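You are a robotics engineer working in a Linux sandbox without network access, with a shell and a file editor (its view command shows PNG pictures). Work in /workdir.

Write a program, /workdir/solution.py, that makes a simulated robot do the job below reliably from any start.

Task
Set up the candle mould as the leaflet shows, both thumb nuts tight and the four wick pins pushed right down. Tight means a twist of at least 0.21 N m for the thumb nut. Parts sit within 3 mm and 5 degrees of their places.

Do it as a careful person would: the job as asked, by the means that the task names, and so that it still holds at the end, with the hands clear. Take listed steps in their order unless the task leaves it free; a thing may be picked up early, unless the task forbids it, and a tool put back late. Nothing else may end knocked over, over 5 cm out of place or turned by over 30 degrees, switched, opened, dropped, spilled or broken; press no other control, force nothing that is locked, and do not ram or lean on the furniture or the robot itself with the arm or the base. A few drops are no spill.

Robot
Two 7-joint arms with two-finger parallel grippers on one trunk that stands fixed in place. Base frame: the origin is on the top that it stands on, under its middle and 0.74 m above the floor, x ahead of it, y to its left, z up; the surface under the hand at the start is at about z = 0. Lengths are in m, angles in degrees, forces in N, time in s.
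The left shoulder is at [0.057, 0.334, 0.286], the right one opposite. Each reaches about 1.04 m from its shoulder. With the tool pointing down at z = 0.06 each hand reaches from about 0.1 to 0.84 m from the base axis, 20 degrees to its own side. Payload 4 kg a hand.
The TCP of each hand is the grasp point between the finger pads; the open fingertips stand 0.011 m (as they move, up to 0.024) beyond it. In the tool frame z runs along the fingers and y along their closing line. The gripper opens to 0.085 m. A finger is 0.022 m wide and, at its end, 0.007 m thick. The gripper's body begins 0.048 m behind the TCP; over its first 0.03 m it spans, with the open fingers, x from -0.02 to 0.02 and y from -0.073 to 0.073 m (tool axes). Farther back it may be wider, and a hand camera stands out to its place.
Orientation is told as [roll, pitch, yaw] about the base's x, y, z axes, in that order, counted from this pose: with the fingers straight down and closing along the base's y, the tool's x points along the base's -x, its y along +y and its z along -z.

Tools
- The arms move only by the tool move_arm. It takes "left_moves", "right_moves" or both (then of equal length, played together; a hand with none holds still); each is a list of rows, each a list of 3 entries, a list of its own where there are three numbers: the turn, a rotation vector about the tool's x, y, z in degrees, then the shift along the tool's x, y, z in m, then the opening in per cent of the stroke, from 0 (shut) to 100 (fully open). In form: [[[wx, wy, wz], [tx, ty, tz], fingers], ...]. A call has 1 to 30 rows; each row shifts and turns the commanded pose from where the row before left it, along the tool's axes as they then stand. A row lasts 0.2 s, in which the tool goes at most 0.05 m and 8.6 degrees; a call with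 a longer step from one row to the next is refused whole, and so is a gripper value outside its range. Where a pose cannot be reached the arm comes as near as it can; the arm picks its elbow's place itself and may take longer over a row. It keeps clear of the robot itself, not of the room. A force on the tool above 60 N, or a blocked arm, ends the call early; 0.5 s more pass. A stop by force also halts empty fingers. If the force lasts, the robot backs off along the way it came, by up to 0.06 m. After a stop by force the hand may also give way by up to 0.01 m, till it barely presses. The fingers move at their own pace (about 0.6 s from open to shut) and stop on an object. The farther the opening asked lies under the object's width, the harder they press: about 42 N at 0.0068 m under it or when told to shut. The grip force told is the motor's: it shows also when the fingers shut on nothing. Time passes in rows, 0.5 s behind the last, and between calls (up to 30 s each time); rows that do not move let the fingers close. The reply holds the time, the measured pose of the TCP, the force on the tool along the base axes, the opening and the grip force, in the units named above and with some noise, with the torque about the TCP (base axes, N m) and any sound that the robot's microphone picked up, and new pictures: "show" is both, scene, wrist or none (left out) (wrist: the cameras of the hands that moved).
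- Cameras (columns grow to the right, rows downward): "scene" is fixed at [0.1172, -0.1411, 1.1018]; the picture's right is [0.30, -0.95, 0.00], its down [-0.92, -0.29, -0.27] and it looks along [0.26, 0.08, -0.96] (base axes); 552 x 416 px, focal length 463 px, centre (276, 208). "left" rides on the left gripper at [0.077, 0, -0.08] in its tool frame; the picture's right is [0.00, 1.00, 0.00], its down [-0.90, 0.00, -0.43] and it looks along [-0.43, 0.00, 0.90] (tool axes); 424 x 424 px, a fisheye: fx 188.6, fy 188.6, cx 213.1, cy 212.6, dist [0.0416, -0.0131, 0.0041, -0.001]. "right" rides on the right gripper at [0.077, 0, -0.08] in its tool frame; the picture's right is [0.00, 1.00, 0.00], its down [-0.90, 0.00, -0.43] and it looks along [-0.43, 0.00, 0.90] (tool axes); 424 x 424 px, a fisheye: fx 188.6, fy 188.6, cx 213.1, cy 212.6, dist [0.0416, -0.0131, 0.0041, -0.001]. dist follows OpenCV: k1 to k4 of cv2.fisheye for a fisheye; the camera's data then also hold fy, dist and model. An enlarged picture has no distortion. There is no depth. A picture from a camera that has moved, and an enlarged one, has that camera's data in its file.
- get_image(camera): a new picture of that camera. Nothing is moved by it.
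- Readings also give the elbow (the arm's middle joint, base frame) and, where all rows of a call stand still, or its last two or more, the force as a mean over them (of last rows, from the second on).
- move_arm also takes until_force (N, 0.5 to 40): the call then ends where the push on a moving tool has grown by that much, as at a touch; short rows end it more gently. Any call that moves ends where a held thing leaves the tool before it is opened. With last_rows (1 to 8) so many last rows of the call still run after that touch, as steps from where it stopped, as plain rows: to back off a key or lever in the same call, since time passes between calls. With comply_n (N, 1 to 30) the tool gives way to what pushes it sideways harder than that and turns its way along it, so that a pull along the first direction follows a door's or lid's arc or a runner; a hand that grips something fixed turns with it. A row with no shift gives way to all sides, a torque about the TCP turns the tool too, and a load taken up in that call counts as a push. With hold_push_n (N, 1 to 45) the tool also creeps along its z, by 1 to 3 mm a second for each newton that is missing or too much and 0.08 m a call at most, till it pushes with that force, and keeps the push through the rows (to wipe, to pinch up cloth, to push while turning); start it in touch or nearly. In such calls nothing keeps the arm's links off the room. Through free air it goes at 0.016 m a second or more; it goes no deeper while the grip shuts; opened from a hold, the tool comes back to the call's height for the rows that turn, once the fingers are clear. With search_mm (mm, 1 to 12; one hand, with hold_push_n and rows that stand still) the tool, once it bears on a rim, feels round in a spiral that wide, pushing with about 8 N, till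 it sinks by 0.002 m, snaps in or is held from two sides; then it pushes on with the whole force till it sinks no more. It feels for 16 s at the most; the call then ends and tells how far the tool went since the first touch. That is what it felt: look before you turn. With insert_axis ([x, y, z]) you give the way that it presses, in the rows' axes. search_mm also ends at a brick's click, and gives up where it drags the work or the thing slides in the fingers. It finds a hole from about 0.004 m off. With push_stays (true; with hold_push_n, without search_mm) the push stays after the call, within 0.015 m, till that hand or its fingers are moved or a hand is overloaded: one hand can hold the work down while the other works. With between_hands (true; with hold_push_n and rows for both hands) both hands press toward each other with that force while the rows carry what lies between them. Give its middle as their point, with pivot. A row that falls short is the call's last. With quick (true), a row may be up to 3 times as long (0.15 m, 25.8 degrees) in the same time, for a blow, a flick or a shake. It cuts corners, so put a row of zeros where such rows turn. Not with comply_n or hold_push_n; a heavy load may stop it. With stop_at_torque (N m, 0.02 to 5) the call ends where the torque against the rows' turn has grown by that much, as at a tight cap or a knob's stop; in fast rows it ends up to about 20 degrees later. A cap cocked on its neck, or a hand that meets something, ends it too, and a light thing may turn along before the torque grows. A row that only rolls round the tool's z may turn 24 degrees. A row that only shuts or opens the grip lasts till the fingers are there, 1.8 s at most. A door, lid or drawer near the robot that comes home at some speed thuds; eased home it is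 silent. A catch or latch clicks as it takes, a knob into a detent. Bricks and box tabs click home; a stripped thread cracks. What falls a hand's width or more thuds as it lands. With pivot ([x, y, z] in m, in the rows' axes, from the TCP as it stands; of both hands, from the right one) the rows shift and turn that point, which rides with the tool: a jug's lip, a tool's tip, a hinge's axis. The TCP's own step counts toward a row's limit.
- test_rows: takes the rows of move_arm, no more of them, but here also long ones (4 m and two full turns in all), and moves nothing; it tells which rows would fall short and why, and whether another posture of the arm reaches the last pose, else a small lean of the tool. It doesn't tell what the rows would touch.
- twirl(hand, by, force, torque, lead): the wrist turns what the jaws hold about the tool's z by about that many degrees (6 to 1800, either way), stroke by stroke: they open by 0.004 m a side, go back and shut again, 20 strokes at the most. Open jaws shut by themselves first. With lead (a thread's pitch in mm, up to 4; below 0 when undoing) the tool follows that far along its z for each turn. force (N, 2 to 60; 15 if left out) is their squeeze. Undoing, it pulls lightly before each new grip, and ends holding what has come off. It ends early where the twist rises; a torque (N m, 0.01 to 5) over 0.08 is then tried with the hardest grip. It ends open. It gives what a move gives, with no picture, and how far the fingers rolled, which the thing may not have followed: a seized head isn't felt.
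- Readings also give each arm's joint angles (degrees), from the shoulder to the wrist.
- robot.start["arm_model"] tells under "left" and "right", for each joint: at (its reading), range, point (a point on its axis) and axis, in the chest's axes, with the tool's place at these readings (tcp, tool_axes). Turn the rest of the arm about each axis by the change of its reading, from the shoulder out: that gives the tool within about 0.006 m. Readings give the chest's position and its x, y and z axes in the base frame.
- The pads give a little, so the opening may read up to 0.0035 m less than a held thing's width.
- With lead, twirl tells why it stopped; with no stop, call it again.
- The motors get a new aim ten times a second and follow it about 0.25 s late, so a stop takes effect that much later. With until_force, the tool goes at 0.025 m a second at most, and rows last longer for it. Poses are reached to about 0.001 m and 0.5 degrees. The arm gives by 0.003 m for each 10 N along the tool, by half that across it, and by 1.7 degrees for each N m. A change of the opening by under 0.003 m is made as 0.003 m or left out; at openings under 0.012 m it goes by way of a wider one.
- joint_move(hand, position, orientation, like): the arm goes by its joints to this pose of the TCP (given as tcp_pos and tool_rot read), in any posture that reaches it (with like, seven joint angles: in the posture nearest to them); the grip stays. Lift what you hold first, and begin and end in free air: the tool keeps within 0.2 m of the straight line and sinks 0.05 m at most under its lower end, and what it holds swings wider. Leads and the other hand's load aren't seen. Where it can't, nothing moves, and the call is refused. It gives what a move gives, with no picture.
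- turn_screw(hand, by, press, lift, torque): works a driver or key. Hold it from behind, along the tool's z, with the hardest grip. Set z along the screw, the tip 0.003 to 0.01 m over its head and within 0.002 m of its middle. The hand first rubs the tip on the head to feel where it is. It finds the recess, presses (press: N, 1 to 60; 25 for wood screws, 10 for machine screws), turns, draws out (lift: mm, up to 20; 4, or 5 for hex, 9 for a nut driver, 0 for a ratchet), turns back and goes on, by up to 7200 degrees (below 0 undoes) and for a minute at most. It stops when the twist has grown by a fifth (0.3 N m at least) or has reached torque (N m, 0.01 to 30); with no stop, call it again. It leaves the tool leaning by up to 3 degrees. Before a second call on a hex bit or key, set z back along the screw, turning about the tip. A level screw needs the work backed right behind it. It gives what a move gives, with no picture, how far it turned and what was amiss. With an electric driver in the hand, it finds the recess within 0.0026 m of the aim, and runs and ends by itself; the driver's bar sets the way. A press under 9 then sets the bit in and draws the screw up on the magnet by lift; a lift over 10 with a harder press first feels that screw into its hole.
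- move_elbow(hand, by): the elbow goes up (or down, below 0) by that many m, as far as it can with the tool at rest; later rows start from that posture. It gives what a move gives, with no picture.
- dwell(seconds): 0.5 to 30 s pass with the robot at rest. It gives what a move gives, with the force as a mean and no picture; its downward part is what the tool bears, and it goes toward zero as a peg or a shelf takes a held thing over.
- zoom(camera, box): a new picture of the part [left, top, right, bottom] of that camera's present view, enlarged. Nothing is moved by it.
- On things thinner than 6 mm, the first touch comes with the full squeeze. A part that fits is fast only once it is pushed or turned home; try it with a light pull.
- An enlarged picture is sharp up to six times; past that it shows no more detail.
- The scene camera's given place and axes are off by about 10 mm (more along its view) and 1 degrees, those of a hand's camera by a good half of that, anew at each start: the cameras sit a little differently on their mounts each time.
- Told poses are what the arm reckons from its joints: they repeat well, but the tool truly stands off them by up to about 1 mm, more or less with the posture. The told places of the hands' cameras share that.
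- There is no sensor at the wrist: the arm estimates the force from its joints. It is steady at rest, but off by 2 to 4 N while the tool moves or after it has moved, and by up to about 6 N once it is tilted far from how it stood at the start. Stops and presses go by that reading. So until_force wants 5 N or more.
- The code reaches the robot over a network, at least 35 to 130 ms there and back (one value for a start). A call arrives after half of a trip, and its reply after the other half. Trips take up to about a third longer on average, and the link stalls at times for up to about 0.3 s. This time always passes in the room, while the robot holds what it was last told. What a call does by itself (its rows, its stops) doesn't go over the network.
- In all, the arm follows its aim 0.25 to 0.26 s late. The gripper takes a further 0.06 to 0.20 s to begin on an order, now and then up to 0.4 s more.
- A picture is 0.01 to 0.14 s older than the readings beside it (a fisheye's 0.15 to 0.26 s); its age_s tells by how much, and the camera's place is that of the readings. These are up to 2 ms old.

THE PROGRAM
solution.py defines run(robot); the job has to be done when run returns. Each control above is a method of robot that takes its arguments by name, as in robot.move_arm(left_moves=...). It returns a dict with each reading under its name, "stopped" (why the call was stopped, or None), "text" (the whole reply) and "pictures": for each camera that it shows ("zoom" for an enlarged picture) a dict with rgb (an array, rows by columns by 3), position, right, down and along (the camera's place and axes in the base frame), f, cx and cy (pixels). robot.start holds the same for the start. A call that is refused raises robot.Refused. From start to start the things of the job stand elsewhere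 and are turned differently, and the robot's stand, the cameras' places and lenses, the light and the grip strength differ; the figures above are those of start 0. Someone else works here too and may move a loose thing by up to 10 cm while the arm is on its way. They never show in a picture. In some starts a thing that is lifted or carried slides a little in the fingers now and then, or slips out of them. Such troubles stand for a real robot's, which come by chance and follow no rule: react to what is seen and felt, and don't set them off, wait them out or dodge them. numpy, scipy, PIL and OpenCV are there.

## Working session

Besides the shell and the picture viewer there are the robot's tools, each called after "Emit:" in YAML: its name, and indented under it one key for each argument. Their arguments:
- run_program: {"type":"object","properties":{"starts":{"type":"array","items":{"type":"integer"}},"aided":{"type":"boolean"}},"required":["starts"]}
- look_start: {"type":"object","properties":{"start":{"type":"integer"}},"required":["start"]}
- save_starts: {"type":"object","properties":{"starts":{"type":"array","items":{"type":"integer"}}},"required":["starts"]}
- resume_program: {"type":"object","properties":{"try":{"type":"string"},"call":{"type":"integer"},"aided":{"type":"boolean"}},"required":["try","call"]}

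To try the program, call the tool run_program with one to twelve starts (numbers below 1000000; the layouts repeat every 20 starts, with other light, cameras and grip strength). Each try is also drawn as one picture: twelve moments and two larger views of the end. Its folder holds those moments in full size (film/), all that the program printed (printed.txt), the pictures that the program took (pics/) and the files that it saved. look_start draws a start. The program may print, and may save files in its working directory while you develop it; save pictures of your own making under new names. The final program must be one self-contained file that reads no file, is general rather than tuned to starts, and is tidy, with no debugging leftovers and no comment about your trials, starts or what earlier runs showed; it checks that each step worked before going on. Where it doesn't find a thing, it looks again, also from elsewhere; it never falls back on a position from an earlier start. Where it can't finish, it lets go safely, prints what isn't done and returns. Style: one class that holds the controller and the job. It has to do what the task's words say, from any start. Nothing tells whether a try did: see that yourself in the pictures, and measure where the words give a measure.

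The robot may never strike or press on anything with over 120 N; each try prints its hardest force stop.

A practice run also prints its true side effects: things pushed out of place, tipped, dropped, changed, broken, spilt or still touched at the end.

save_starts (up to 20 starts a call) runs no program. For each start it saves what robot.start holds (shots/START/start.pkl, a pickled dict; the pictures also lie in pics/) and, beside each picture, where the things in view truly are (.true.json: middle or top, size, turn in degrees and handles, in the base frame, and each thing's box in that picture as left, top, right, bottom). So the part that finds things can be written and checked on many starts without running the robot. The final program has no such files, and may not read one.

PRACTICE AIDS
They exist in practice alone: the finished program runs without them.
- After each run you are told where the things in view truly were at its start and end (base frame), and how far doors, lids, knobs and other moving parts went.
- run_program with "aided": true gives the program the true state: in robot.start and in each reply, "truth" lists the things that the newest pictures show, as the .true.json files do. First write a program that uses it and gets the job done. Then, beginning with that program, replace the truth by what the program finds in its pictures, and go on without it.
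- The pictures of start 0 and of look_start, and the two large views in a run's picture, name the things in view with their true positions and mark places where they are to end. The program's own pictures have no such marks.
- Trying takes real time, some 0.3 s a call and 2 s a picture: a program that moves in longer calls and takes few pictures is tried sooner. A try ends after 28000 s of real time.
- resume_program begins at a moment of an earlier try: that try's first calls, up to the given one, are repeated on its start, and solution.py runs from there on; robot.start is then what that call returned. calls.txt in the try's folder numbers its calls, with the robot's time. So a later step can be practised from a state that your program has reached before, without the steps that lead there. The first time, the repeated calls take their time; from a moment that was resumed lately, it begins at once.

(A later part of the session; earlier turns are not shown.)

```bash
cd /workdir && sed -n 1,420p src/d_job.py
```

```text
    def look_at(self, arm, thing, span):
        """Enlarged views of a loose thing and of span (mm) round it: of each half too, if it is long."""
        points, reach = body_points(SHAPES[thing.kind], thing.pose), 0.025 if is_racked(thing) else 0.2
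        views = [self.zoom(arm, points[norm(points - hub(thing)[:3, 3], axis=1) < reach], span * MM)]
        return views + [self.zoom(arm, apply(thing.pose, np.array([(0, 0, 0.01), (x, 0, 0.01)])), 0.03)
                        for x in (-0.12, 0.12) if thing.kind in LONG]

    def locate(self, arm, thing, span):
        """Measures a loose thing within span (mm) of where it was; tells whether it is there."""
        form, long, views = SHAPES[thing.kind], thing.kind in LONG, self.look_at(arm, thing, span)
        pivot = topside(thing) if long else hub(thing)
        if long:
            sigmas, spans = (5, 5, 5, 3 if thing.kind == 'plate' else 0.5, 1, 3), (span, span, span, 0, 0, span / 5)
        else:
            sigmas = (5, 5, *np.minimum(leeway(thing), (1.5, 2, 2, 8)))
            spans = (span, span, 0, 0, 0, sigmas[5] / 2)
        # A long part looks much the same when it has been shifted by one hole.
        starts = [pivot] + [pivot @ shift(way * (CELLS[1] - CELLS[0]) * MM) for way in (-1, 1)] * long
        with self.leaving_out([thing]):
            found, *others = [measure(views, [(form, inv(pivot) @ thing.pose)], start, sigmas, spans, self.scene())
                              for start in starts]
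        if any(other.match > max(found.match + 0.05, 0.6) for other in others):
            self.lose(thing)
        if found.match < 0.5 or found.count < 15:
            return False
        if is_racked(thing):
            thing.pose = shift(*found.pose[:2, 3], thing.pose[2, 3]) @ spin(heading(thing.pose))
        else:
            pose = found.pose @ inv(pivot) @ thing.pose
            thing.pose = pose if thing.kind == 'pin' else above_table(thing.kind, pose)
        return True

    def look_round(self, thing):
        """Measures a long thing that has been found anew: the bar from its sides too, as it may have rolled over."""
        if thing.kind != 'bar':
            self.locate(self.go_over(thing.pose), thing, 12)
            return
        views = []
        for side in (0, -0.17, 0.17):
            with suppress(Trouble):
                views += self.look_at(self.go_over(thing.pose @ shift(y=side)), thing, 12)[1:]
        with self.leaving_out([thing]):
            fit_roll(views, thing, self.scene())

    def locate_base(self, arm, spots):
        """Measures the mould, with closer looks at the spots (its own mm)."""
        screens = bodies(self.loose)
        if arm.held:
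            screens.append((SHAPES[arm.held.kind], self.tool(arm) @ arm.held.in_hand))
        views = [self.zoom(arm, corners(SHAPES['base'], self.base), 0.005)]
        views += [self.zoom(arm, apply(self.base, np.array(spot) * MM), 0.035) for spot in spots]
        level = shift(*self.base[:2, 3]) @ spin(heading(self.base))
        found = max((measure(views, parts, level, (5, 5, 0.3, 0.002, 0.002, 2), spans, screens)
                     for parts in self.stages() for spans in ((7, 7, 0, 0, 0, 1.5), None)), key=lambda fitted: fitted.match)
        if found.match < 0.33 or found.count < 60:
            self.lost.append(('base', self.base))
            raise Trouble('the mould is not where it was')
        self.base = found.pose

    def look_in_hand(self, arm):
        """Measures how the held part sits between the fingers, searching ever wider; tells if it was made out."""
        thing, tool = arm.held, self.tool(arm)
        form, pose = SHAPES[thing.kind], tool @ thing.in_hand
        points = body_points(form, pose)
        if thing.kind in LONG:
            points = points[apply(inv(tool), points)[:, 0] > -0.06]
        views = [self.zoom(arm, points, 0.008)]
        pivot = tool @ shift(z=(fingertip(thing.width) - 8) * MM)
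        sigmas, searches = (3, 0.3, 3, 0.5, 3, 0.4), (None, (3, 0, 4, 0, 3, 0), (8, 0, 14, 0, 14, 0))
        if thing.kind == 'pin':
            pivot, sigmas, searches = pose @ shift(z=PIN_HEAD), (0.1, 0.3, 3, 0.7, 0.01, 0.01), [(0, 0, 6, 1.5, 0, 0)]
        best = Bag(pose=pivot, match=0.35)
        for spans in searches:
            found = measure(views, [(form, inv(pivot) @ pose)], pivot, sigmas, spans, self.scene())
            if found.match > best.match + 0.1 and found.count > 25:
                best = found
            if best.match > 0.75:
                break
        thing.in_hand = inv(tool) @ best.pose @ inv(pivot) @ pose
        return best.match > 0.5 or thing.kind == 'pin'

    def look_at_tip(self, arm, pose):
        """Measures how a held pin has swung between the pads, from near this pose and against three backgrounds."""
        head, views = arm.held.in_hand @ shift(z=PIN_HEAD), []
        for side in (-0.01, 0.01, 0):
            self.move(arm, pose @ shift(y=side), step=0.02)
            views.append(self.zoom(arm, apply(self.tool(arm), arm.held.in_hand[:3, 3]), 0.042))
        arm.held.in_hand = head @ spin(0, pin_swing(views, head)) @ shift(z=-PIN_HEAD)

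    def inspect(self, arm, kind, seat):
        """The pose of a part that has been let go at its seat, though perhaps not yet right down."""
        form, proud = SHAPES[kind], PROUD.get(kind, 0)
        pose = shift(z=proud * MM) @ self.base @ seat
        points = body_points(form, pose)
        views = [self.zoom(arm, points[points[:, 2] > points[:, 2].max() - 0.03], 0.008 + proud * MM)]
        found = measure(views, [(form, np.eye(4))], pose, (1.5, 1.5, 1 + proud, 0.3, 0.3, 0.2),
                        (2, 2, 1.4 * proud, 0, 0, 0), self.scene())
        return found.pose if found.match > 0.5 else None

    # ------------------------------------------------------------ survey

    def chart(self, arm):
        tiles = [self.view(arm, [left, top, left + 140, top + 140]) for top in (25, 135) for left in (20, 142, 264)]
        limbs = []
        for other in self.arms:
            pose, points, _ = self.forward(other, self.joints(other))
            chain = [points[1] * (1, 1, 0), points[1], points[3], apply(pose, (0, 0, -WRIST))]
            chain += [pose[:3, 3]] * (other is not arm)
            limbs += [point for ends in zip(chain, chain[1:]) for point in np.linspace(*ends, 12)]
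        return make_chart(self.view(arm), tiles, limbs)

    def tour(self, charts, stations):
        """Adds a chart from high above each station, or from as near as the arm gets, and yields after each."""
        for side, ahead, left in stations:
            arm, wanted = self.arms[side < 0], at_height(self.bench @ shift(ahead, left), 0.42)
            way = self.home(arm)[:3, 3] - wanted[:3, 3]
            poses = (shift(*(way * part)) @ wanted @ spin(yaw * side) @ DOWN
                     for part, yaw in product(np.arange(0, 1, 0.1), (45, 90, 0, 135, -45)))
            pose = next((pose for pose in poses if self.posture(arm, pose) is not None), None)
            if pose is not None and not arm.held and all(apart(pose, chart.whole.tool) > 0.06 for chart in charts):
                with suppress(Trouble):
                    self.travel(arm, pose)
                    self.fingers(arm, 85)
                    charts.append(self.chart(arm))
                    yield

    @staticmethod
    def home(arm):
        return shift(0.25, 0.19 * arm.side, 0.42) @ spin(0, -10) @ DOWN

    def first_look(self):
        """Raises both hands, calibrates their cameras and finds how the bench lies before the robot."""
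        for arm in self.arms:
            self.move(arm, self.home(arm), rest=0)
        for arm in self.arms:
            for yaw in (0, 40, 80):
                self.swing(arm, self.home(arm) @ spin(-yaw * arm.side))
                if self.calibrate(arm):
                    break
        charts = [self.chart(arm) for arm in self.arms]
        for kind, behind in (('bar', 0.0), ('base', 0.1)):
            for thing in find_things(charts, kind, 1):
                self.bench = shift(*thing.pose[:2, 3]) @ spin(heading(thing.pose) % 180 - 90) @ shift(behind)
                self.wall = self.bench @ shift(x=0.17)
                return charts
        self.bench = shift(x=0.3)
        return charts

    def missing(self, kind):
        """How many parts of this kind are neither on the mould nor known to lie loose."""
        kinds = [other for other, _ in self.built] + [self.placed] + [thing.kind for thing in self.loose]
        return len(SEATS[kind].places) - kinds.count(kind)

    def survey(self):
        """Looks from one place after another till the mould and all its parts are found, and maps the rest."""
        charts = self.first_look()
        for _ in self.tour(charts, STATIONS):
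            if len(charts) > 3 and (self.base is not None or self.find_base(charts)):
                self.take_stock(charts)
                for kind in filter(self.missing, SEATS) if len(charts) > 4 else ():
                    if kind not in LONG and self.examine(kind, self.suspects(charts, kind, True), 20):
                        self.take_stock(charts)
                if not any(map(self.missing, SEATS)):
                    break
        if self.base is None:
            raise Trouble('the base is not to be seen')

    def find_base(self, charts):
        bases = find_things(charts, 'base', 1)
        if self.built:
            bases = [confirm(charts, Bag(kind='base', pose=pose, contrast=1), parts, ()) for parts in self.stages()
                     for pose in [self.base] + [base.pose @ spin(yaw) for base in bases for yaw in (0, 180)]]
            bases = [base for base in bases if base.match > 0.45]
        if bases:
            pose = max(bases, key=lambda base: base.match).pose
            self.base = pose @ spin(180 * (self.base is not None and pose[:3, 0] @ self.base[:3, 0] < 0))
        return bool(bases)

    def find_missing(self, charts, kind):
        built = [Bag(kind=other, pose=self.base @ seat_pose(other, place)) for other, place in self.built]
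        self.loose += find_things(charts, kind, self.missing(kind), [Bag(kind='base', pose=self.base)] + built + self.loose)

    def outlines(self):
        leaflet = [] if self.leaflet is None else [(LEAFLET, self.leaflet)]
        return [body_points(form, pose) for form, pose in self.scene() + leaflet] + self.stand()

    def take_stock(self, charts):
        """Finds the parts as they are laid out, the furniture, and what else stands on the table."""
        for kind in filter(self.missing, list(LOOKS)[1:]):
            self.find_missing(charts, kind)
        pins = [thing for thing in self.loose if thing.kind == 'pin']
        pins = [pin for pin in pins if in_rack(pin, pins)]
        if self.leaflet is None and len(pins) > 1:
            self.leaflet, self.wall = find_furniture(charts, pins)
            self.bench[:3, :3] = self.wall[:3, :3]
        self.rests = [thing.pose for thing in self.loose if thing.kind in LONG]
        self.clutter, self.table = clutter_heights(charts, self.outlines())
        for thing in [Bag(kind='base', pose=self.base)] + self.loose:
            radius, top = STANDS.get(thing.kind, (0.17 if thing.kind == 'base' else 0.05, 1))
            self.table |= around(thing.pose, radius)
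            np.minimum(self.clutter, top, out=self.clutter, where=around(thing.pose, radius))

    def suspects(self, charts, kind, anywhere):
        """Spots that may hold a missing part, told by its shape or colour or as new; as a rule on bare table only."""
        least = (0.25 if anywhere else 0.5) * LOOKS[kind].full
        spots = [thing.pose for thing in round_candidates(charts, kind) if thing.contrast > least]
        if kind != 'pin':
            blobs = (clutter_heights(charts, self.outlines())[0] > 0) & (widen(self.clutter, 6) == 0)
            spots += blob_places(charts, kind, blobs)
        elif self.built:
            bearing, shaft = np.maximum(self.height_map(), self.clutter) + 0.015, np.linspace((0, 0, -PIN_HEAD), 0, 40)
            spots = [head for head in fallen_pins(charts, self.outlines()) if not is_clear(bearing, apply(head, shaft))] + spots
        else:
            pins = [hub(thing) @ frame(self.bench[:3, :3]) for thing in self.loose if thing.kind == kind]
            spots = [pin @ shift(y=side * 0.039) for pin in pins for side in (-1, 1)] + spots
        bare = widen(np.uint8(self.table), -20)
        areas = [bare] + [widen(bare, 80) - bare] * anywhere
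        return [spot for area in areas for spot in spots if area[tuple(map_cells(spot[:3, 3]))]]

    def make_out(self, kind, spot, floor):
        """The part that is at this spot, or None; a doubtful one is looked at from three sides."""
        screens = [(form, pose) for form, pose in self.scene() if form is not SHAPES['base']]
        if lean(spot) > 1:
            views, thing = [], Bag(kind=kind, pose=spot @ shift(z=-PIN_HEAD), askew=True)
        else:
            views = [self.zoom(self.go_over(spot), spot[:3, 3], 0.07 if kind == 'tube' else 0.055)]
            thing = identify(views[0], kind, spot[:3, 3], floor, screens)
        # Any two straight edges may pass for a lying tube.
        if thing and (thing.askew or kind == 'tube' and lean(thing.pose) > 20):
            points = body_points(SHAPES[kind], thing.pose)
            while len(views) < 3:
                views.append(self.zoom(self.go_over(shift(*points.mean(0)), views), points, 0.025))
            return thing if triangulate(views, thing, screens) else None
        return thing

    def examine(self, kind, spots, steepest=180):
        """Looks closely at a few of the spots for missing parts, and notes those that lean no more than this."""
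        heights, looks, before = self.height_map(), 0, len(self.loose)
        taken = [hub(Bag(kind=kind, pose=pose)) for form, pose in self.scene() if form is SHAPES[kind]]
        # What has twice been found where no hand gets at it may only look like a part.
        taken += [hub(thing) for thing in self.beyond_reach[:-1] if thing.kind == kind]
        for spot in spots:
            if looks == 3 or not self.missing(kind):
                break
            tried = taken + [old for other, old in self.looked_at if other == kind]
            buried = heights[tuple(map_cells(spot[:3, 3]))] > (0.18 if kind == 'pin' else 0.15)
            if buried or any(apart(spot, pose) < 0.016 for pose in tried):
                continue
            self.looked_at.append((kind, spot))
            with suppress(Trouble):
                thing = self.make_out(kind, spot, np.median(heights[around(spot, 0.012)]))
                looks += 1
                if thing and lean(thing.pose) <= steepest and all(norm((hub(thing) - pose)[:3, 3]) > 0.011 for pose in taken):
                    self.loose.append(thing)
                    taken.append(hub(thing))
                    self.clutter[around(hub(thing), 0.025)] = 0
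        return len(self.loose) > before

    def follow_leaflet(self, charts):
        """Measures the leaflet anew, since a long part may push it as it falls."""
        if self.leaflet is not None:
            found = fit_leaflet(charts, self.leaflet, (30, 20, 0, 0, 0, 4))
            if found.match > 0.75 and found.count > 100:
                self.leaflet = found.pose

    def seek(self, kind, near):
        """Looks for the mould or for a missing part, first where it was last and then ever farther off."""
        charts, self.looked_at = [], []
        if kind not in (*LONG, 'base') and self.examine(kind, [near]):
            return
        stations = sorted(STATIONS, key=lambda station: apart(self.bench @ shift(*station[1:]), near))
        stack = [body_points(form, self.base @ place) for form, place in self.assembly()[1:]]
        for _ in self.tour(charts, stations):
            del charts[:-6]
            if kind in LONG:
                charts[-1].seen &= past_outlines(charts[-1], stack)
            if len(charts) > 1:
                if kind in LONG:
                    self.follow_leaflet(charts)
                    self.find_missing(charts, kind)
                    for thing in [thing for thing in self.loose if thing.kind == kind]:
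                        self.look_round(thing)
                elif kind != 'base':
                    spots = self.suspects(charts, kind, len(charts) > 4)
                    self.examine(kind, sorted(spots, key=lambda spot: apart(spot, near) > 0.3))
                if self.find_base(charts) if kind == 'base' else not self.missing(kind):
                    return

    # ---------------------------------------------------------- planning

    def ladders(self, without=(), goal=None):
        """Maps of the obstacles, ever less grown, each with the cost of needing it."""
        with self.leaving_out(without):
            return [[(widen(heights, margin), cost) for margin, cost in margins]
                    for heights, margins in ((self.height_map(goal), MARGINS), (self.clutter, CLUTTER_MARGINS))]

    def reaches(self, kind, pose, grasp, hold, ladders, rolls):
        """The ways in which the arms can hold a part at this pose; each has a cost."""
        opened = np.vstack([hand_points(hold.width), hand_points(hold.width + 2 * FINGER_ROOM)])
        middle, ways = shift(z=SHAPES[kind].size[2] / 2 * MM), []
        for yaw, roll in product(range(0, 360, 180 if kind in LONG else 10), both_ways(rolls)):
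            turned = spin(yaw) @ middle @ spin(0, 0, roll) @ inv(middle)
            tool = pose @ turned @ grasp
            if not all(is_clear(ladder[-1][0], apply(tool, opened[::9])) for ladder in ladders):
                continue
            above = self.hover(tool, tool[2, 3] - underside(kind, pose))
            postures = [(arm, low, high) for arm in self.arms for low in [self.posture(arm, tool)] if low is not None
                        for high in [self.posture(arm, above)] if high is not None and abs(high - low).max() < 1.5]
            points = apply(tool, opened if postures else opened[:1])
            squeeze = sum(next((cost for grown, cost in ladder if is_clear(grown, points)), np.inf)
                          for ladder in ladders)
            for arm, low, high in postures if squeeze < np.inf else ():
                failures = sum(10 if norm(twist(inv(tool) @ tried)) < 0.4 else 3 for other, tried in self.failed
                               if arm is other and norm((tool - tried)[:3, 3]) < 0.03)
                ways.append(Bag(arm=arm, turned=turned, tool=tool, above=above, joints=high,
                                cost=squeeze + abs(roll) / 4 + failures + 2 * (abs(low[6]) > 2.6)))
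        return ways

    def can_pick(self, thing, limit=np.inf):
        """Tells whether some grip gets at the thing for less than this cost."""
        ladders, kind = self.ladders([thing]), thing.kind
        return any(way.cost < limit for ends in either_end(thing) for hold in GRIPS[kind]
                   for tilt in both_ways(hold.tilts) for way in
                   self.reaches(kind, thing.pose @ ends, grasp_pose(hold, tilt), hold, ladders, hold.rolls))

    def plan(self, things, goal, seating):
        """The best way to bring one of the things to the goal pose, or None."""
        kind, best = things[0].kind, None
        around_goal = self.ladders(things * (len(things) == 1), goal)
        choices = [(thing, ends, ladders) for thing in things for ladders in [self.ladders([thing])]
                   for ends in either_end(thing)]
        holds = [(tilt, hold) for hold in GRIPS[kind] if hold.seats or not seating for tilt in both_ways(hold.tilts)]
        for tilt, hold in sorted(holds, key=lambda pair: abs(pair[0])):
            if best and best.cost < abs(tilt) / 5 + 2 * (tilt != best.tilt):
                continue
            grasp = grasp_pose(hold, tilt)
            puts = self.reaches(kind, goal, grasp, hold, around_goal, (0,))
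            for thing, ends, ladders in choices if puts else ():
                for pick in self.reaches(kind, thing.pose @ ends, grasp, hold, ladders, hold.rolls):
                    arm = pick.arm
                    approach = abs(pick.joints - self.joints(arm)).max() / 3 + 0.7 * arm.parked
                    for put in (put for put in puts if put.arm is arm):
                        cost = abs(tilt) / 5 + pick.cost + put.cost + approach + abs(put.joints - pick.joints).max() / 3
                        cost += abs(put.joints[6]) * (kind == 'nut')
                        if best is None or cost < best.cost:
                            best = Bag(cost=cost, arm=arm, thing=thing, hold=hold, tilt=tilt, grasp=grasp, pick=pick,
                                       turned=ends @ pick.turned, put=put, spot=None if seating else goal)
        return best

    def open_spots(self, kind, rests, near, shun):
        """Well spread poses on open table for a part: first those nearest to the poses near, but not to the mast."""
        heights = widen(np.maximum(self.height_map(), self.clutter), 26 if kind in LONG else 45)
        for pose, size in [(self.base, (380, 200, 1)), *((pose, (250, 130, 1)) for pose in self.rests),
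                           *((hub(thing), (260, 260, 1)) for thing in shun)]:
            raise_map(heights, corners(shape(size), pose), 1)
        spots = [at_height(self.bench @ shift(x, y), 0) @ rest
                 for rest, x, y in product(rests, np.arange(-0.32, 0.1, 0.04), np.arange(-0.5, 0.5, 0.04))]
        spots = [spot for spot in spots for outline in [body_points(SHAPES[kind], spot)[::5]]
                 if outline[:, 0].min() > 0.1 and is_clear(heights, outline * (1, 1, 0))]
        chosen = []
        spots.sort(key=lambda spot: sum(apart(spot, pose) for pose in near) - 4 * min(norm(spot[:2, 3]), 0.24))
        for spot in spots:
            if all(apart(spot, other) > 0.07 or norm(twist(inv(spot) @ other)) > 1 for other in chosen):
                chosen.append(spot)
        return chosen[:70]

    def plan_by_table(self, thing, seat, shun=()):
        """A way to set the thing down where the next grip brings it on toward its seat, or None.

        A part that cannot be stood up in one go is laid on its side first; a long one that is on its side is tipped.
        """
        kind, plans = thing.kind, []
        prop = PROPPED if kind in LONG and lean(thing.pose) > 45 else np.eye(4)
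        upright = [spin(yaw) for yaw in (90, 45, 135, 0)] if kind in LONG else [np.eye(4)]
        lying = [] if kind in LONG else [pose for pose in lying_poses(kind, 90) if lean(pose) < 100]
        for rests in [upright] * (kind != 'pin' and lean(thing.pose) < 135) + [lying]:
            for tried, spot in enumerate(self.open_spots(kind, rests, (seat, thing.pose), shun)):
                seating = rests is upright or kind == 'pin'
                with self.leaving_out([thing]):
                    onward = self.plan([Bag(kind=kind, pose=spot)], seat if seating else shift(*spot[:2, 3]), seating)
                plan = onward and onward.pick.cost < 4 and self.plan([thing], spot @ prop, False)
                if plan:
                    plan.cost += onward.cost + 5
                    plans.append(plan)
                if len(plans) == 3 or plans and tried > 12:
                    break
            if plans:
                return min(plans, key=lambda plan: plan.cost)
        return None

    def plan_room(self, thing, seat):
        """A way to move the loose neighbour that shuts the thing in, or None."""
        def distance(other):
            return norm((body_points(SHAPES[other.kind], other.pose) - hub(thing)[:3, 3])[:, :2], axis=1).min()

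        for other in sorted((other for other in self.loose if other is not thing and other.kind != 'pin'), key=distance)[:3]:
            with self.leaving_out([other]):
                helps = self.can_pick(thing) and (self.plan([thing], seat, True) or self.plan_by_table(thing, seat))
            plan = helps and self.plan_by_table(other, self.base @ seat_pose(other.kind, 0), [thing])
            if plan:
                return plan
        return None

    def plan_drag(self, thing):
        """A way to slide a long thing lengthwise into the open under the shut fingertips, or None."""
        kind, (along, across, hold), ladders = thing.kind, DRAGS[thing.kind], self.ladders([thing])
        heights, hand = np.maximum(ladders[0][-1][0], ladders[1][-2][0]), hand_points(0)
        cores, part_cores = widen(heights, -6), widen(ladders[0][-1][0], -8) - 0.006
        outline = body_points(SHAPES[kind], thing.pose) + (0, 0, 0.003)
        top = topside(thing)
        flat = shift(*top[:2, 3]) @ spin(heading(top))
        rest = flat if lean(thing.pose) < 70 else thing.pose
        # The hand sinks as the thing comes off what it leans on, or if it slides off the thing.
        sinking = np.outer(hand[:, 2] < -0.03, (0, 0, outline[:, 2].max()))
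        picks = [pick for x, y, tilt in product(*map(both_ways, (along, across, hold.tilts))) for pick in self.reaches(
            'pin', top @ shift(x * MM, y * MM), grasp_pose(hold, tilt), hold, ladders, (0,))]
        for veer, length in product((0, 180, -15, 15, 165, 195), np.arange(0.08, 0.41, 0.04)) if picks else ():
            way = (flat @ spin(veer))[:3, 0]
            path = [shift(*way * part) for part in np.arange(0, length + MM, 0.01)]
```

```bash
cd /workdir && sed -n 420,826p src/d_job.py
```

```text
            path = [shift(*way * part) for part in np.arange(0, length + MM, 0.01)]
            front = outline[outline @ way > (outline @ way).max() - 0.04]
            with self.leaving_out([thing]):
                helps = all(is_clear(cores, apply(step, front)) and is_clear(part_cores, apply(step, outline))
                            for step in path[2:]) and self.can_pick(Bag(kind=kind, pose=path[-3] @ rest), 14)
            ranks = [(pick.cost + lean(inv(top) @ pick.tool @ DOWN) / 10 - 40 * pick.tool[:3, 3] @ way, pick)
                     for pick in picks * helps]
            for cost, pick in sorted(ranks, key=lambda pair: pair[0]):
                if all(self.posture(pick.arm, step @ pick.tool) is not None
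                       and is_clear(heights, apply(step @ pick.tool, hand) - sinking) for step in path[::-2]):
                    return Bag(cost=cost, arm=pick.arm, thing=thing, hold=None, pick=pick, slide=path[-1])
        return None

    def choose(self, things, seat):
        """The best plan toward the seat: straight there, by way of the table, after making room, or after a drag."""
        plans = [self.plan(things, seat, True)]
        for thing in things:
            if not any(plan and plan.cost < 14 + 10 * (plan.spot is not None) for plan in plans):
                plans.append(self.plan_by_table(thing, seat) if self.can_pick(thing) else None)
        for thing in things:
            if not any(plans):
                plans.append(self.plan_room(thing, seat))
            if thing.kind in LONG and not any(plan and plan.cost < 35 for plan in plans):
                plans.append(self.plan_drag(thing))
        if not any(plans):
            self.beyond_reach.append(things[0])
            self.lose(things[0], 'cannot be reached')
        return min(filter(None, plans), key=lambda plan: plan.cost)

    # ---------------------------------------------------------- handling

    def busy_arm(self):
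        return next((arm for arm in self.arms if arm.held), None)

    @contextmanager
    def trying(self, arm, way):
        """Makes later plans shun this way of reaching unless what is done with it works."""
        self.failed.append((arm, way.tool))
        yield
        self.failed.pop()

    def lose(self, thing, why='is not where it was'):
        """Gives up what is known of a loose thing, so that it is sought anew."""
        self.loose = [other for other in self.loose if other is not thing]
        self.lost.append((thing.kind, thing.pose @ shift(z=PIN_HEAD) if thing.kind == 'pin' else hub(thing)))
        raise Trouble(f'the {thing.kind} {why}')

    def close_in(self, plan):
        """Brings the open fingers round the planned thing, measuring it on the way, and grips it."""
        arm, thing, hold = plan.arm, plan.thing, plan.hold
        tips = apply(plan.pick.tool, hand_points(hold.width))[:, 2].min()
        over = max(body_points(SHAPES[thing.kind], thing.pose)[:, 2].max() - tips, 0) + 0.014
        # From high up a finger may hide the thing: only the look from just above it has to succeed.
        self.locate(arm, thing, 12)
        goal = thing.pose @ plan.turned @ plan.grasp
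        self.move(arm, at_height(goal, self.tool(arm)[2, 3]), rest=0)
        for _ in range(3):
            short = self.feel(arm, shift(z=over) @ goal, step=0.01)
            if not (self.locate(arm, thing, 5) or self.locate(arm, thing, 14)):
                self.lose(thing)
            before, goal = goal, thing.pose @ plan.turned @ plan.grasp
            if short > 3 or apart(goal, before) < 0.003:
                break
        if short > 3 or self.feel(arm, goal) > 3:
            raise Trouble(f'the hand cannot get at the {thing.kind}')
        self.fingers(arm, 0)
        if abs(self.width(arm) - hold.width) > min(4, hold.width - 0.8):
            self.fingers(arm, hold.width + 2 * FINGER_ROOM)
            raise Trouble(f'the {thing.kind} is not gripped properly')

    def fetch(self, plan):
        """Picks the planned thing up."""
        arm, thing = plan.arm, plan.thing
        with self.trying(arm, plan.pick):
            self.fingers(arm, plan.hold.width + 2 * FINGER_ROOM)
            self.travel(arm, self.hover(plan.pick.tool))
            self.close_in(plan)
        thing.in_hand, thing.width = inv(plan.grasp), self.width(arm)
        thing.in_hand[::2, 3] = (inv(self.tool(arm)) @ thing.pose @ plan.turned)[::2, 3]
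        self.loose = [other for other in self.loose if other is not thing]
        arm.held, arm.plan = thing, plan
        self.rise(arm)
        if thing.kind in LONG:
            self.check_hold(arm)

    def check_hold(self, arm):
        """Puts the held part back, to be sought anew, if it doesn't sit in the hand anything like as planned."""
        thing = arm.held
        if not self.look_in_hand(arm):
            self.put_back(arm)
            self.lose(thing)

    def holding(self, arm, pose, height=0.0):
        """The tool's pose that holds the part height (mm) above this pose."""
        return shift(z=height * MM) @ pose @ inv(arm.held.in_hand)

    def has_room(self, arm, pose):
        """Tells whether the hand's body stays clear while it holds its part in this pose."""
        points = hand_points(self.width(arm))
        return is_clear(self.height_map(), apply(self.holding(arm, pose), points[points[:, 2] < -0.06]))

    def offsets(self, arm, pose):
        """How far the held part's mouths are from where this pose would put them (mm)."""
        points = mouths(arm.held.kind)
        return (apply(self.tool(arm) @ arm.held.in_hand, points) - apply(pose, points)) / MM

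    def release(self, arm):
        thing, arm.held = arm.held, None
        self.fingers(arm, thing.width + 2 * FINGER_ROOM - 2)

    def set_down(self, arm, spot, bare=False):
        """Puts the held part down in this pose, if asked only on bare table, and withdraws the hand."""
        thing, planned = arm.held, inv(arm.plan.grasp)
        tool = spot @ arm.plan.grasp
        self.travel(arm, self.hover(tool, tool[2, 3] - underside(thing.kind, spot)))
        self.look_in_hand(arm)
        if not self.has_room(arm, spot):
            thing.in_hand = shift(*hub(Bag(kind=thing.kind, pose=thing.in_hand))[:3, 3]) \
                @ inv(hub(Bag(kind=thing.kind, pose=planned))) @ planned
        self.feel(arm, self.holding(arm, spot, 8), step=0.01)
        if all(self.feel(arm, self.holding(arm, spot, -4), force, 0.003) > 9 for force in (6, 10)) and bare:
            self.clutter[around(spot, 0.02)] = 0.02
            raise Trouble(f'the {thing.kind} meets something on the table')
        thing.pose = shift(*self.offsets(arm, spot).mean(0)[:2] * MM) @ spot
        thing.askew = thing.askew and underside(thing.kind, spot) > 0.002
        self.release(arm)
        self.loose.append(thing)
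        if thing.kind in LONG and lean(spot) > 45:
            self.move(arm, self.tool(arm) @ shift(z=-0.02), step=0.005)
            self.rise(arm)
            self.lose(thing, 'has been tipped')
        self.rise(arm)

    def take(self, kind, seat):
        """Gets a part of this kind into a grip that can seat it; returns the arm that holds it."""
        arm = self.busy_arm()
        if arm:
            plan = arm.plan
            puts = self.reaches(kind, seat, plan.grasp, plan.hold, self.ladders(goal=seat), (0,)) * (plan.spot is None)
            plan.put = min((put for put in puts if put.arm is arm), key=lambda put: put.cost, default=None)
            if plan.put and plan.put.cost < 30:
                return arm
            self.put_back(arm)
        for _ in range(6):
            things = [thing for thing in self.loose if thing.kind == kind]
            if not things:
                self.lost.append((kind, self.base))
                raise Trouble(f'no {kind} is to be seen')
            on_mould = [thing for thing in things if overlaps(thing, Bag(kind='base', pose=self.base))]
            plan = self.choose(on_mould[:1] or things, seat)
            self.carry_out(plan)
            if plan.spot is None:
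                return plan.arm
        raise Trouble(f'the {kind} cannot be gripped for its seat')

    def drag(self, plan):
        """Slides the planned thing along the table; where that leaves it has to be seen."""
        arm, thing = plan.arm, plan.thing
        with self.trying(arm, plan.pick):
            self.fingers(arm, 0)
            self.travel(arm, self.hover(plan.pick.tool))
            point = inv(thing.pose) @ plan.pick.tool
            self.locate(arm, thing, 12)
            touch = frame(plan.pick.tool[:3, :3], (thing.pose @ point)[:3, 3])
            self.feel(arm, touch @ shift(z=-0.02), step=0.01)
            if self.feel(arm, touch @ shift(z=0.005), 6, 0.002) > 11:
                raise Trouble(f'the hand cannot get at the {thing.kind}')
            self.send(arm, [STILL] * 5, hold_push_n=DRAG_PUSH)
            self.move(arm, plan.slide @ self.tool(arm), 0.01, hold_push_n=DRAG_PUSH)
            thing.pose = plan.slide @ thing.pose
            self.lose(thing)

    def carry_out(self, plan):
        """Fetches the planned thing, and sets it down again if it is bound for the table."""
        if plan.hold is None:
            self.drag(plan)
        self.fetch(plan)
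        if plan.spot is not None:
            with self.trying(plan.arm, plan.put):
                self.set_down(plan.arm, plan.spot @ plan.put.turned, bare=True)

    def put_back(self, arm):
        self.set_down(arm, arm.held.pose @ arm.plan.turned)

    def look_ahead(self):
        """Moves parts to open places if the stack that is to grow on the base would shut them in."""
        for thing in [thing for thing in self.loose if thing.kind in ('plate', 'spacer', 'bar', 'nut')]:
            built, self.built = self.built, STEPS[:STEPS.index((thing.kind, SEATS[thing.kind].places[0]))]
            with self.leaving_out([other for other in self.loose if other.kind in dict(self.built)]):
                shut_in, self.built = not self.can_pick(thing, 9), built
            if shut_in and not self.busy_arm():
                plan = (self.plan_by_table(thing, self.base @ seat_pose(thing.kind, 0)) if self.can_pick(thing)
                        else thing.kind in LONG and self.plan_drag(thing))
                if plan:
                    self.carry_out(plan)

    # ----------------------------------------------------------- fitting

    def aim(self, arm, seat):
        """Brings the held part over its seat and measures both."""
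        kind, entry, above = arm.held.kind, SEATS[arm.held.kind].entry, arm.plan.put.above
        if kind in LONG:
            poses = [shift(*(self.base[:3, 1] * side + (0, 0, 0.02))) @ above for side in (-0.1, 0.1)]
            heights, hand = widen(np.maximum(self.height_map(), self.clutter), 14), hand_points(self.width(arm))
            poses = [pose for pose in poses if self.posture(arm, pose) is not None and is_clear(heights, apply(pose, hand))]
            self.travel(arm, min(poses, key=lambda pose: apart(pose, self.tool(arm)), default=above))
            self.check_hold(arm)
            self.locate_base(arm, [(x, 0, 150) for x in RODS])
            self.move(arm, self.holding(arm, self.base @ seat, entry + 30))
        else:
            spots = [seat[:3, 3] / MM + (0, 0, entry)]
            self.travel(arm, above)
            self.check_hold(arm)
            self.locate_base(arm, spots)
            if self.offsets(arm, self.base @ seat)[0, 2] > entry + 60:
                self.feel(arm, self.holding(arm, self.base @ seat, entry + 30), step=0.01)
                self.locate_base(arm, spots)

    def line_up(self, arm, goal, height):
        """Holds the part just above its way in, as exactly as the arm can."""
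        if arm.held.kind == 'pin':
            self.look_at_tip(arm, self.holding(arm, goal, height + 42))
        if not self.has_room(arm, goal):
            raise Trouble(f'the {arm.held.kind} has turned too far in the fingers')
        self.feel(arm, self.holding(arm, goal, height + 5))
        self.look_in_hand(arm)
        for _ in range(4):
            self.feel(arm, self.holding(arm, goal, height))
            if norm(self.offsets(arm, goal)[:, :2], axis=1).max() < 0.5:
                return

    def engage(self, arm, seat):
        """Starts the held part on its seat, shifting it after each miss; returns the pose that let it in."""
        kind, goal = arm.held.kind, self.base @ seat
        entry, play, probe = SEATS[kind].entry, SEATS[kind].play, SEATS[kind].probe
        errors = np.random.default_rng().standard_t(5, (400, 3)) * SEATS[kind].scatter
        guesses = [goal @ shift(x * MM, y * MM) @ spin(yaw) for x, y, yaw in errors]
        places = np.array([apply(guess, mouths(kind))[:, :2] for guess in guesses])
        belief = np.ones(len(guesses))

        def chance(tried):
            return (1 + np.tanh((play - norm(places - tried, axis=2) / MM) / 0.6)) / 2

        for _ in range(9):
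            self.line_up(arm, goal, entry + 3)
            tried = chance(apply(self.tool(arm) @ arm.held.in_hand, mouths(kind))[:, :2])
            for force in (7,) if kind in LONG else (7, 11):
                if self.feel(arm, self.holding(arm, goal, entry - probe), force, 0.003) < 1.5:
                    break
            self.look_in_hand(arm)
            depths = entry - self.offsets(arm, goal)[:, 2]
            inside = depths > probe - 2.5
            if inside.all():
                return goal
            belief *= np.where(inside, tried, 1 - tried).prod(1) + 0.01
            goal = guesses[np.argmax([belief @ chance(place).prod(1) for place in places])]
            self.move(arm, shift(z=(depths.max() + 6) * MM) @ self.tool(arm), step=0.005, rest=0)
        raise Trouble(f'the {kind} does not go in')

    def lower(self, arm, goal, height):
        """Slides the engaged part down till it rests within height (mm) of the goal, working it if it sticks."""
        kind = arm.held.kind
        for attempt in range(4):
            if attempt > 1:
                path = [(0, 0, 0)] + [(np.cos(k) * attempt / 2, np.sin(k) * attempt / 2, -3) for k in range(8)] + [(0, 0, -3)]
                self.send(arm, [((0, 0, 0), way * MM @ self.tool(arm)[:3, :3]) for way in np.diff(path, axis=0)])
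            self.feel(arm, self.holding(arm, goal, -5), 12 if attempt else 7, 0.004)
            self.look_in_hand(arm)
            heights = self.offsets(arm, goal)[:, 2]
            if heights.max() < height:
                return
            if np.ptp(heights) > 5:
                self.feel(arm, self.holding(arm, goal, heights.max() + 2), 14)
        if self.feel(arm, self.holding(arm, goal, SEATS[kind].entry + 8), 14) > 5:
            self.release(arm)
        raise Trouble(f'the {kind} sticks above its seat')

    def twirl(self, arm, by, torque=NUT_TORQUES[0]):
        """Turns the nut between the fingers; tells whether it withstood the torque from the start."""
        reply = self.call('twirl', hand=arm.name, by=by, force=20, torque=torque, lead=np.sign(by) * THREAD_PITCH)
        arm.opening = self.width(arm)
        return 'torque asked' in reply['text'] and abs(reply['fingers rolled']) < 30

    def tighten(self, arm, seat):
        """Runs the nut that sits on its rod down till it is tight, backing it off if it binds on the way.

        If the fingers slide on a nut that is down, it has had all they can give: less is asked to prove that.
        """
        hold, tight, torques = GRIPS['nut'][0], False, list(NUT_TORQUES)
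        self.fingers(arm, hold.width + 2 * FINGER_ROOM + 2)
        for _ in range(12):
            pose = self.inspect(arm, 'nut', seat)
            if pose is None:
                break
            height = (inv(self.base @ seat) @ pose)[2, 3] / MM
            if tight and height < 2.5:
                return
            goal = shift(*pose[:3, 3]) @ spin(heading(self.tool(arm) @ DOWN)) @ grasp_pose(hold, 0)
            if self.feel(arm, goal) > 3:
                break
            if tight:
                self.twirl(arm, -240)
            torque = torques.pop(0) if height < 1 and len(torques) > 1 else torques[0]
            tight = self.twirl(arm, float(np.clip(360 * (height + 2) / THREAD_PITCH, 360, 1800)), torque)
        raise Trouble('the nut does not get tight')

    def press(self, arm, seat):
        """Presses a pin that stands in the mould right down with the shut fingertips."""
        grasp = grasp_pose(grip(0, SHAPES['pin'].size[2]), 0)
        touch = shift(*(self.base @ seat)[:3, 3]) @ spin(heading(self.tool(arm) @ DOWN)) @ grasp
        self.move(arm, shift(z=0.025) @ touch, step=0.01, rest=0)
        self.fingers(arm, 0)
        self.feel(arm, shift(z=-0.008) @ touch, 15, 0.002)
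        for _ in range(3):
            self.send(arm, [STILL] * 10, hold_push_n=PIN_PUSH)
            if abs(self.tool(arm)[2, 3] - touch[2, 3]) < 2 * MM:
                return
        raise Trouble('the pin does not go right down')

    def put_on(self, kind, seat):
        """Fetches a part and lets go of it on its seat; returns the arm that did."""
        arm = self.take(kind, shift(z=PROUD.get(kind, 0) * MM) @ self.base @ seat)
        seat = seat @ arm.plan.put.turned
        with self.trying(arm, arm.plan.put):
            self.aim(arm, seat)
            self.placed = kind
            goal = self.engage(arm, seat)
        self.lower(arm, self.base @ seat if kind == 'pin' else goal, {'nut': 8.5, 'pin': 12}.get(kind, 3))
        if kind == 'nut':
            arm.held = None
            self.twirl(arm, 360)
        else:
            self.release(arm)
        self.rise(arm)
        return arm

    def install(self, kind, place):
        """Fits one part of this kind at this place along the mould (mm), or finishes what a former try began."""
        seat, arm = seat_pose(kind, place), None
        if self.busy_arm() or not self.placed:
            self.placed = None
            arm = self.put_on(kind, seat)
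        if arm is None or lean(self.tool(arm) @ DOWN) > 25 or self.inspect(arm, kind, seat) is None:
            arm = self.go_over(self.base @ seat)
            self.locate_base(arm, [seat[:3, 3] / MM])
            if self.inspect(arm, kind, seat) is None:
                self.placed = None
                self.lost.append((kind, self.base @ seat))
                raise Trouble(f'the {kind} is not on its seat')
        if kind == 'nut':
            self.tighten(arm, seat)
        elif kind == 'pin':
            self.press(arm, seat)
        self.rise(arm)
        self.built.append((kind, place))
        self.placed = None

    # ----------------------------------------------------------- the job

    def persist(self, step, *arguments):
        """Does a step; after a mishap it lifts the hands, seeks what got lost and tries again."""
        for attempt in range(TRIES):
            try:
                for arm in self.arms * (attempt > 0):
                    self.rise(arm)
                while self.lost:
                    kind, near = self.lost.pop()
                    if kind == 'base' or self.missing(kind):
                        self.seek(kind, near)
                return step(*arguments)
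            except Trouble as trouble:
                last = trouble
        raise last

    def withdraw(self):
        """Puts back whatever a hand still holds, or else lowers it till it rests, and turns both arms aside."""
        for arm in self.arms:
            with suppress(Trouble):
                self.rise(arm)
                if arm.held:
                    self.put_back(arm)
            with suppress(Trouble):
                if arm.held:
                    self.feel(arm, at_height(self.tool(arm), 0), step=0.01)
                    self.release(arm)
                    self.rise(arm)
        for arm in self.arms:
            with suppress(Trouble):
                self.park(arm)

    def work(self):
        try:
            self.survey()
            for kind, place in STEPS:
                if (kind, place) == ('tube', CELLS[0]):
                    with suppress(Trouble):
                        self.persist(self.look_ahead)
                self.persist(self.install, kind, place)
        except Exception as trouble:
            left = [kind for kind, _ in STEPS[len(self.built):]]
            print(f'Stopped: {trouble}. Not done:', ', '.join(f'{left.count(kind)} x {kind}' for kind in dict.fromkeys(left)))
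        finally:
            self.withdraw()


def run(robot):
    MouldSetter(robot).work()
```

```bash
cd /workdir && sed -n 1,130p src/c_control.py
```

```text
# ----------------------------------------------------------------- the job

# Clearances in mm with their costs: from measured things, and from the generous outlines of the rest.
MARGINS = ((14, 0.0), (9, 1.0), (6, 2.5), (4, 5.0), (2, 12.0))
CLUTTER_MARGINS = ((12, 0.0), (6, 1.0), (2, 2.5), (-2, 5.0), (-6, 9.0), (-10, 15.0), (-16, 25.0))
WRIST = 0.31
MAST = (-0.05, 0.0)
SAFE_HEIGHT = 0.2
FINGER_ROOM = 6
NUT_TORQUES = (0.34, 0.34, 0.3, 0.27, 0.24, 0.22)
THREAD_PITCH = 1.25
PIN_PUSH = 45
DRAG_PUSH = 10
TRIES = 14
STILL = np.zeros((2, 3))
# Places that a hand may pass through on its way: how far out from its shoulder, and how high (m).
STOPS = (*product((0.4, 0.27, 0.52), (0.32, 0.42)), (0.15, 0.43))
# Places to look from: the arm's side, then how far ahead and to the left of the mould's guide bar (m).
STATIONS = ((-1, -0.06, -0.42), (1, -0.06, 0.4), (1, -0.22, 0.15), (-1, -0.22, -0.15), (1, -0.3, 0.42),
            (1, -0.1, 0.08), (1, 0.04, 0.26), (-1, 0.02, -0.22), (-1, -0.3, -0.36), (1, -0.34, 0.0), (-1, -0.3, -0.05))

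# The parts in the leaflet's order, all in mm: their places along the mould, the height of their feet
# there, how far above that they first meet the mould, how far they are tried in from there, by how much
# they may miss and still slide in, and the aim's likely errors (along, across and in degrees).
SEATS = {
    'plug': Bag(places=CELLS, height=12, entry=8, probe=6, play=2.5, scatter=(1.5, 1.5, 0)),
    'tube': Bag(places=CELLS, height=26, entry=12, probe=6, play=3, scatter=(1.8, 1.5, 0)),
    'plate': Bag(places=(0,), height=111, entry=55.5, probe=8, play=1.5, scatter=(0.9, 0.9, 0.2)),
    'spacer': Bag(places=RODS, height=124, entry=42.5, probe=6, play=1.8, scatter=(1.2, 1.2, 0)),
    'bar': Bag(places=(0,), height=144, entry=22.5, probe=8, play=1.5, scatter=(0.9, 0.9, 0.2)),
    'nut': Bag(places=RODS, height=154, entry=12.5, probe=6, play=1.5, scatter=(1.2, 1.2, 0)),
    'pin': Bag(places=CELLS, height=19, entry=135, probe=11, play=3.2, scatter=(2.2, 1.2, 0)),
}
# How far above their seats parts stand till they are screwed or pressed down (mm).
PROUD = {'nut': 6, 'pin': 7}
STEPS = [(kind, place) for kind, seat in SEATS.items() for place in seat.places]
# How far round a part the stand that it comes on may reach, and how high it is at most (m).
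STANDS = {'pin': (0.05, 0.07), 'plate': (0.16, 0.02), 'bar': (0.12, 0.02)}


def seat_pose(kind, place):
    return shift(place * MM, 0, SEATS[kind].height * MM)


def mouths(kind):
    """The points of a part that have to find their way on to or into the mould."""
    return np.outer(RODS if kind in LONG else (0,), (MM, 0, 0))


def mast_gap(elbow, tool):
    """How near the forearm comes to the robot's mast."""
    return norm(np.linspace(elbow, apply(tool, (0, 0, -WRIST)), 8)[:, :2] - MAST, axis=1).min()


def both_ways(angles):
    return sorted({sign * angle for angle in angles for sign in (-1, 1)}, key=abs)


def either_end(thing):
    """The moves that leave a thing as it lies but for which end counts as its foot."""
    return [np.eye(4)] + [upside_down(thing.kind)] * (thing.kind in REVERSIBLE and lean(thing.pose) > 20)


def grip(width, tips, tilts=(0,), rolls=(0,), aside=0, seats=True, foot=np.eye(4), deep=0, yaw=0):
    """A way to hold a part: its width there, the fingertips' height over its foot (or over the face that
    serves as that), the hand's possible tilts along and across the pads, how far toward the pads' lower
    corner the part's axis lies, and whether the part can be seated when held so."""
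    return Bag(width=width, tips=tips, tilts=tilts, rolls=rolls, aside=aside, seats=seats, foot=foot, deep=deep, yaw=yaw)


def side_grip(width, middle, deep, by_ends=False):
    """A way to lift a lying part: the pads' middle is so far along its axis, and they reach so deep past it."""
    return grip(width, middle - 11, (90,), seats=False, deep=deep, yaw=90 * by_ends)


def grasp_pose(hold, tilt):
    """The tool's pose in the frame of the part that it holds."""
    height = hold.tips + (11 - hold.aside) * abs(np.sin(tilt * DEG))
    return (hold.foot @ shift(z=height * MM) @ spin(0, tilt) @ spin(hold.yaw) @ DOWN
            @ shift(np.sign(tilt) * hold.aside * MM, 0, (hold.deep - fingertip(hold.width)) * MM))


GRIPS = {
    'plug': [grip(33, 15), grip(40, 3, seats=False), grip(40, 3, (15, 30, 45, 60), aside=6, seats=False),
             grip(40, 9, (30, 45, 60), aside=6, seats=False, foot=upside_down('plug')), side_grip(40, 7, 7)],
    'tube': [grip(40, 62, (0, 15, 30)), grip(40, 55, (45, 60, 75), aside=6), side_grip(40, 45, 7)],
    'plate': [grip(54, 2.5, (0, 10, 20, 30), (0, 6))],
    'spacer': [grip(20, 4, (0, 15)), grip(20, 3, (30, 45, 60), aside=3),
               side_grip(20, 10, 4), side_grip(20, 10, 4, by_ends=True)],
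    'bar': [grip(20, 1, (0, 10, 20), (0, 7, 14, 21))]
    + [grip(10, 12, (0, 20), (0, 7, 14, 21), seats=False, foot=shift(0, -0.01, 0.005) @ spin(0, 0, -90), yaw=yaw)
       for yaw in (0, 180)],
    'nut': [grip(30, 5), grip(30, 2, (15, 30, 45, 60), aside=6, seats=False),
            grip(30, 2, (30, 45, 60), aside=6, seats=False, foot=upside_down('nut')),
            side_grip(30, 10, 6), side_grip(16, 8, 8, by_ends=True)],
    'pin': [grip(14, 138, (0, 15)), grip(14, 135, (60, 75), aside=3), side_grip(14, 145, 3.5),
            side_grip(3, 110, 2.5), side_grip(3, 70, 2), side_grip(3, 35, 1.5)],
}
# The bar on one long edge, leaning so far that it falls flat when it is let go.
PROPPED = shift(y=-0.01) @ spin(0, 0, 54) @ shift(y=0.01)
# How far along and across them (mm) the long parts may be pressed to drag them, and how: the plate in a hole.
DRAGS = {'plate': ((CELLS[-1],), (0,), grip(0, 4, (0, 15))),
         'bar': ((125, 0), (0, 7), grip(0, 13.5, (0, 15, 25, 30, 35), aside=11))}


# What is raised when a step didn't work, but may on another try.
Trouble = RuntimeError


class MouldSetter:
    """Drives the two arms and does the job."""

    def __init__(self, robot):
        self.robot = robot
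        self.now = dict(robot.start)
        self.arms = [self.describe_arm('left', 1), self.describe_arm('right', -1)]
        self.bench = np.eye(4)
        self.leaflet = self.wall = self.base = None
        self.clutter = np.zeros(MAP_SIZE, np.float32)
        self.table = np.zeros(MAP_SIZE, bool)
        self.loose, self.rests, self.built, self.placed = [], [], [], None
        self.lost, self.looked_at, self.failed, self.beyond_reach = [], [], [], []

    # ---------------------------------------------------------- readings

    def call(self, control, **arguments):
        try:
            reply = getattr(self.robot, control)(**arguments)
```

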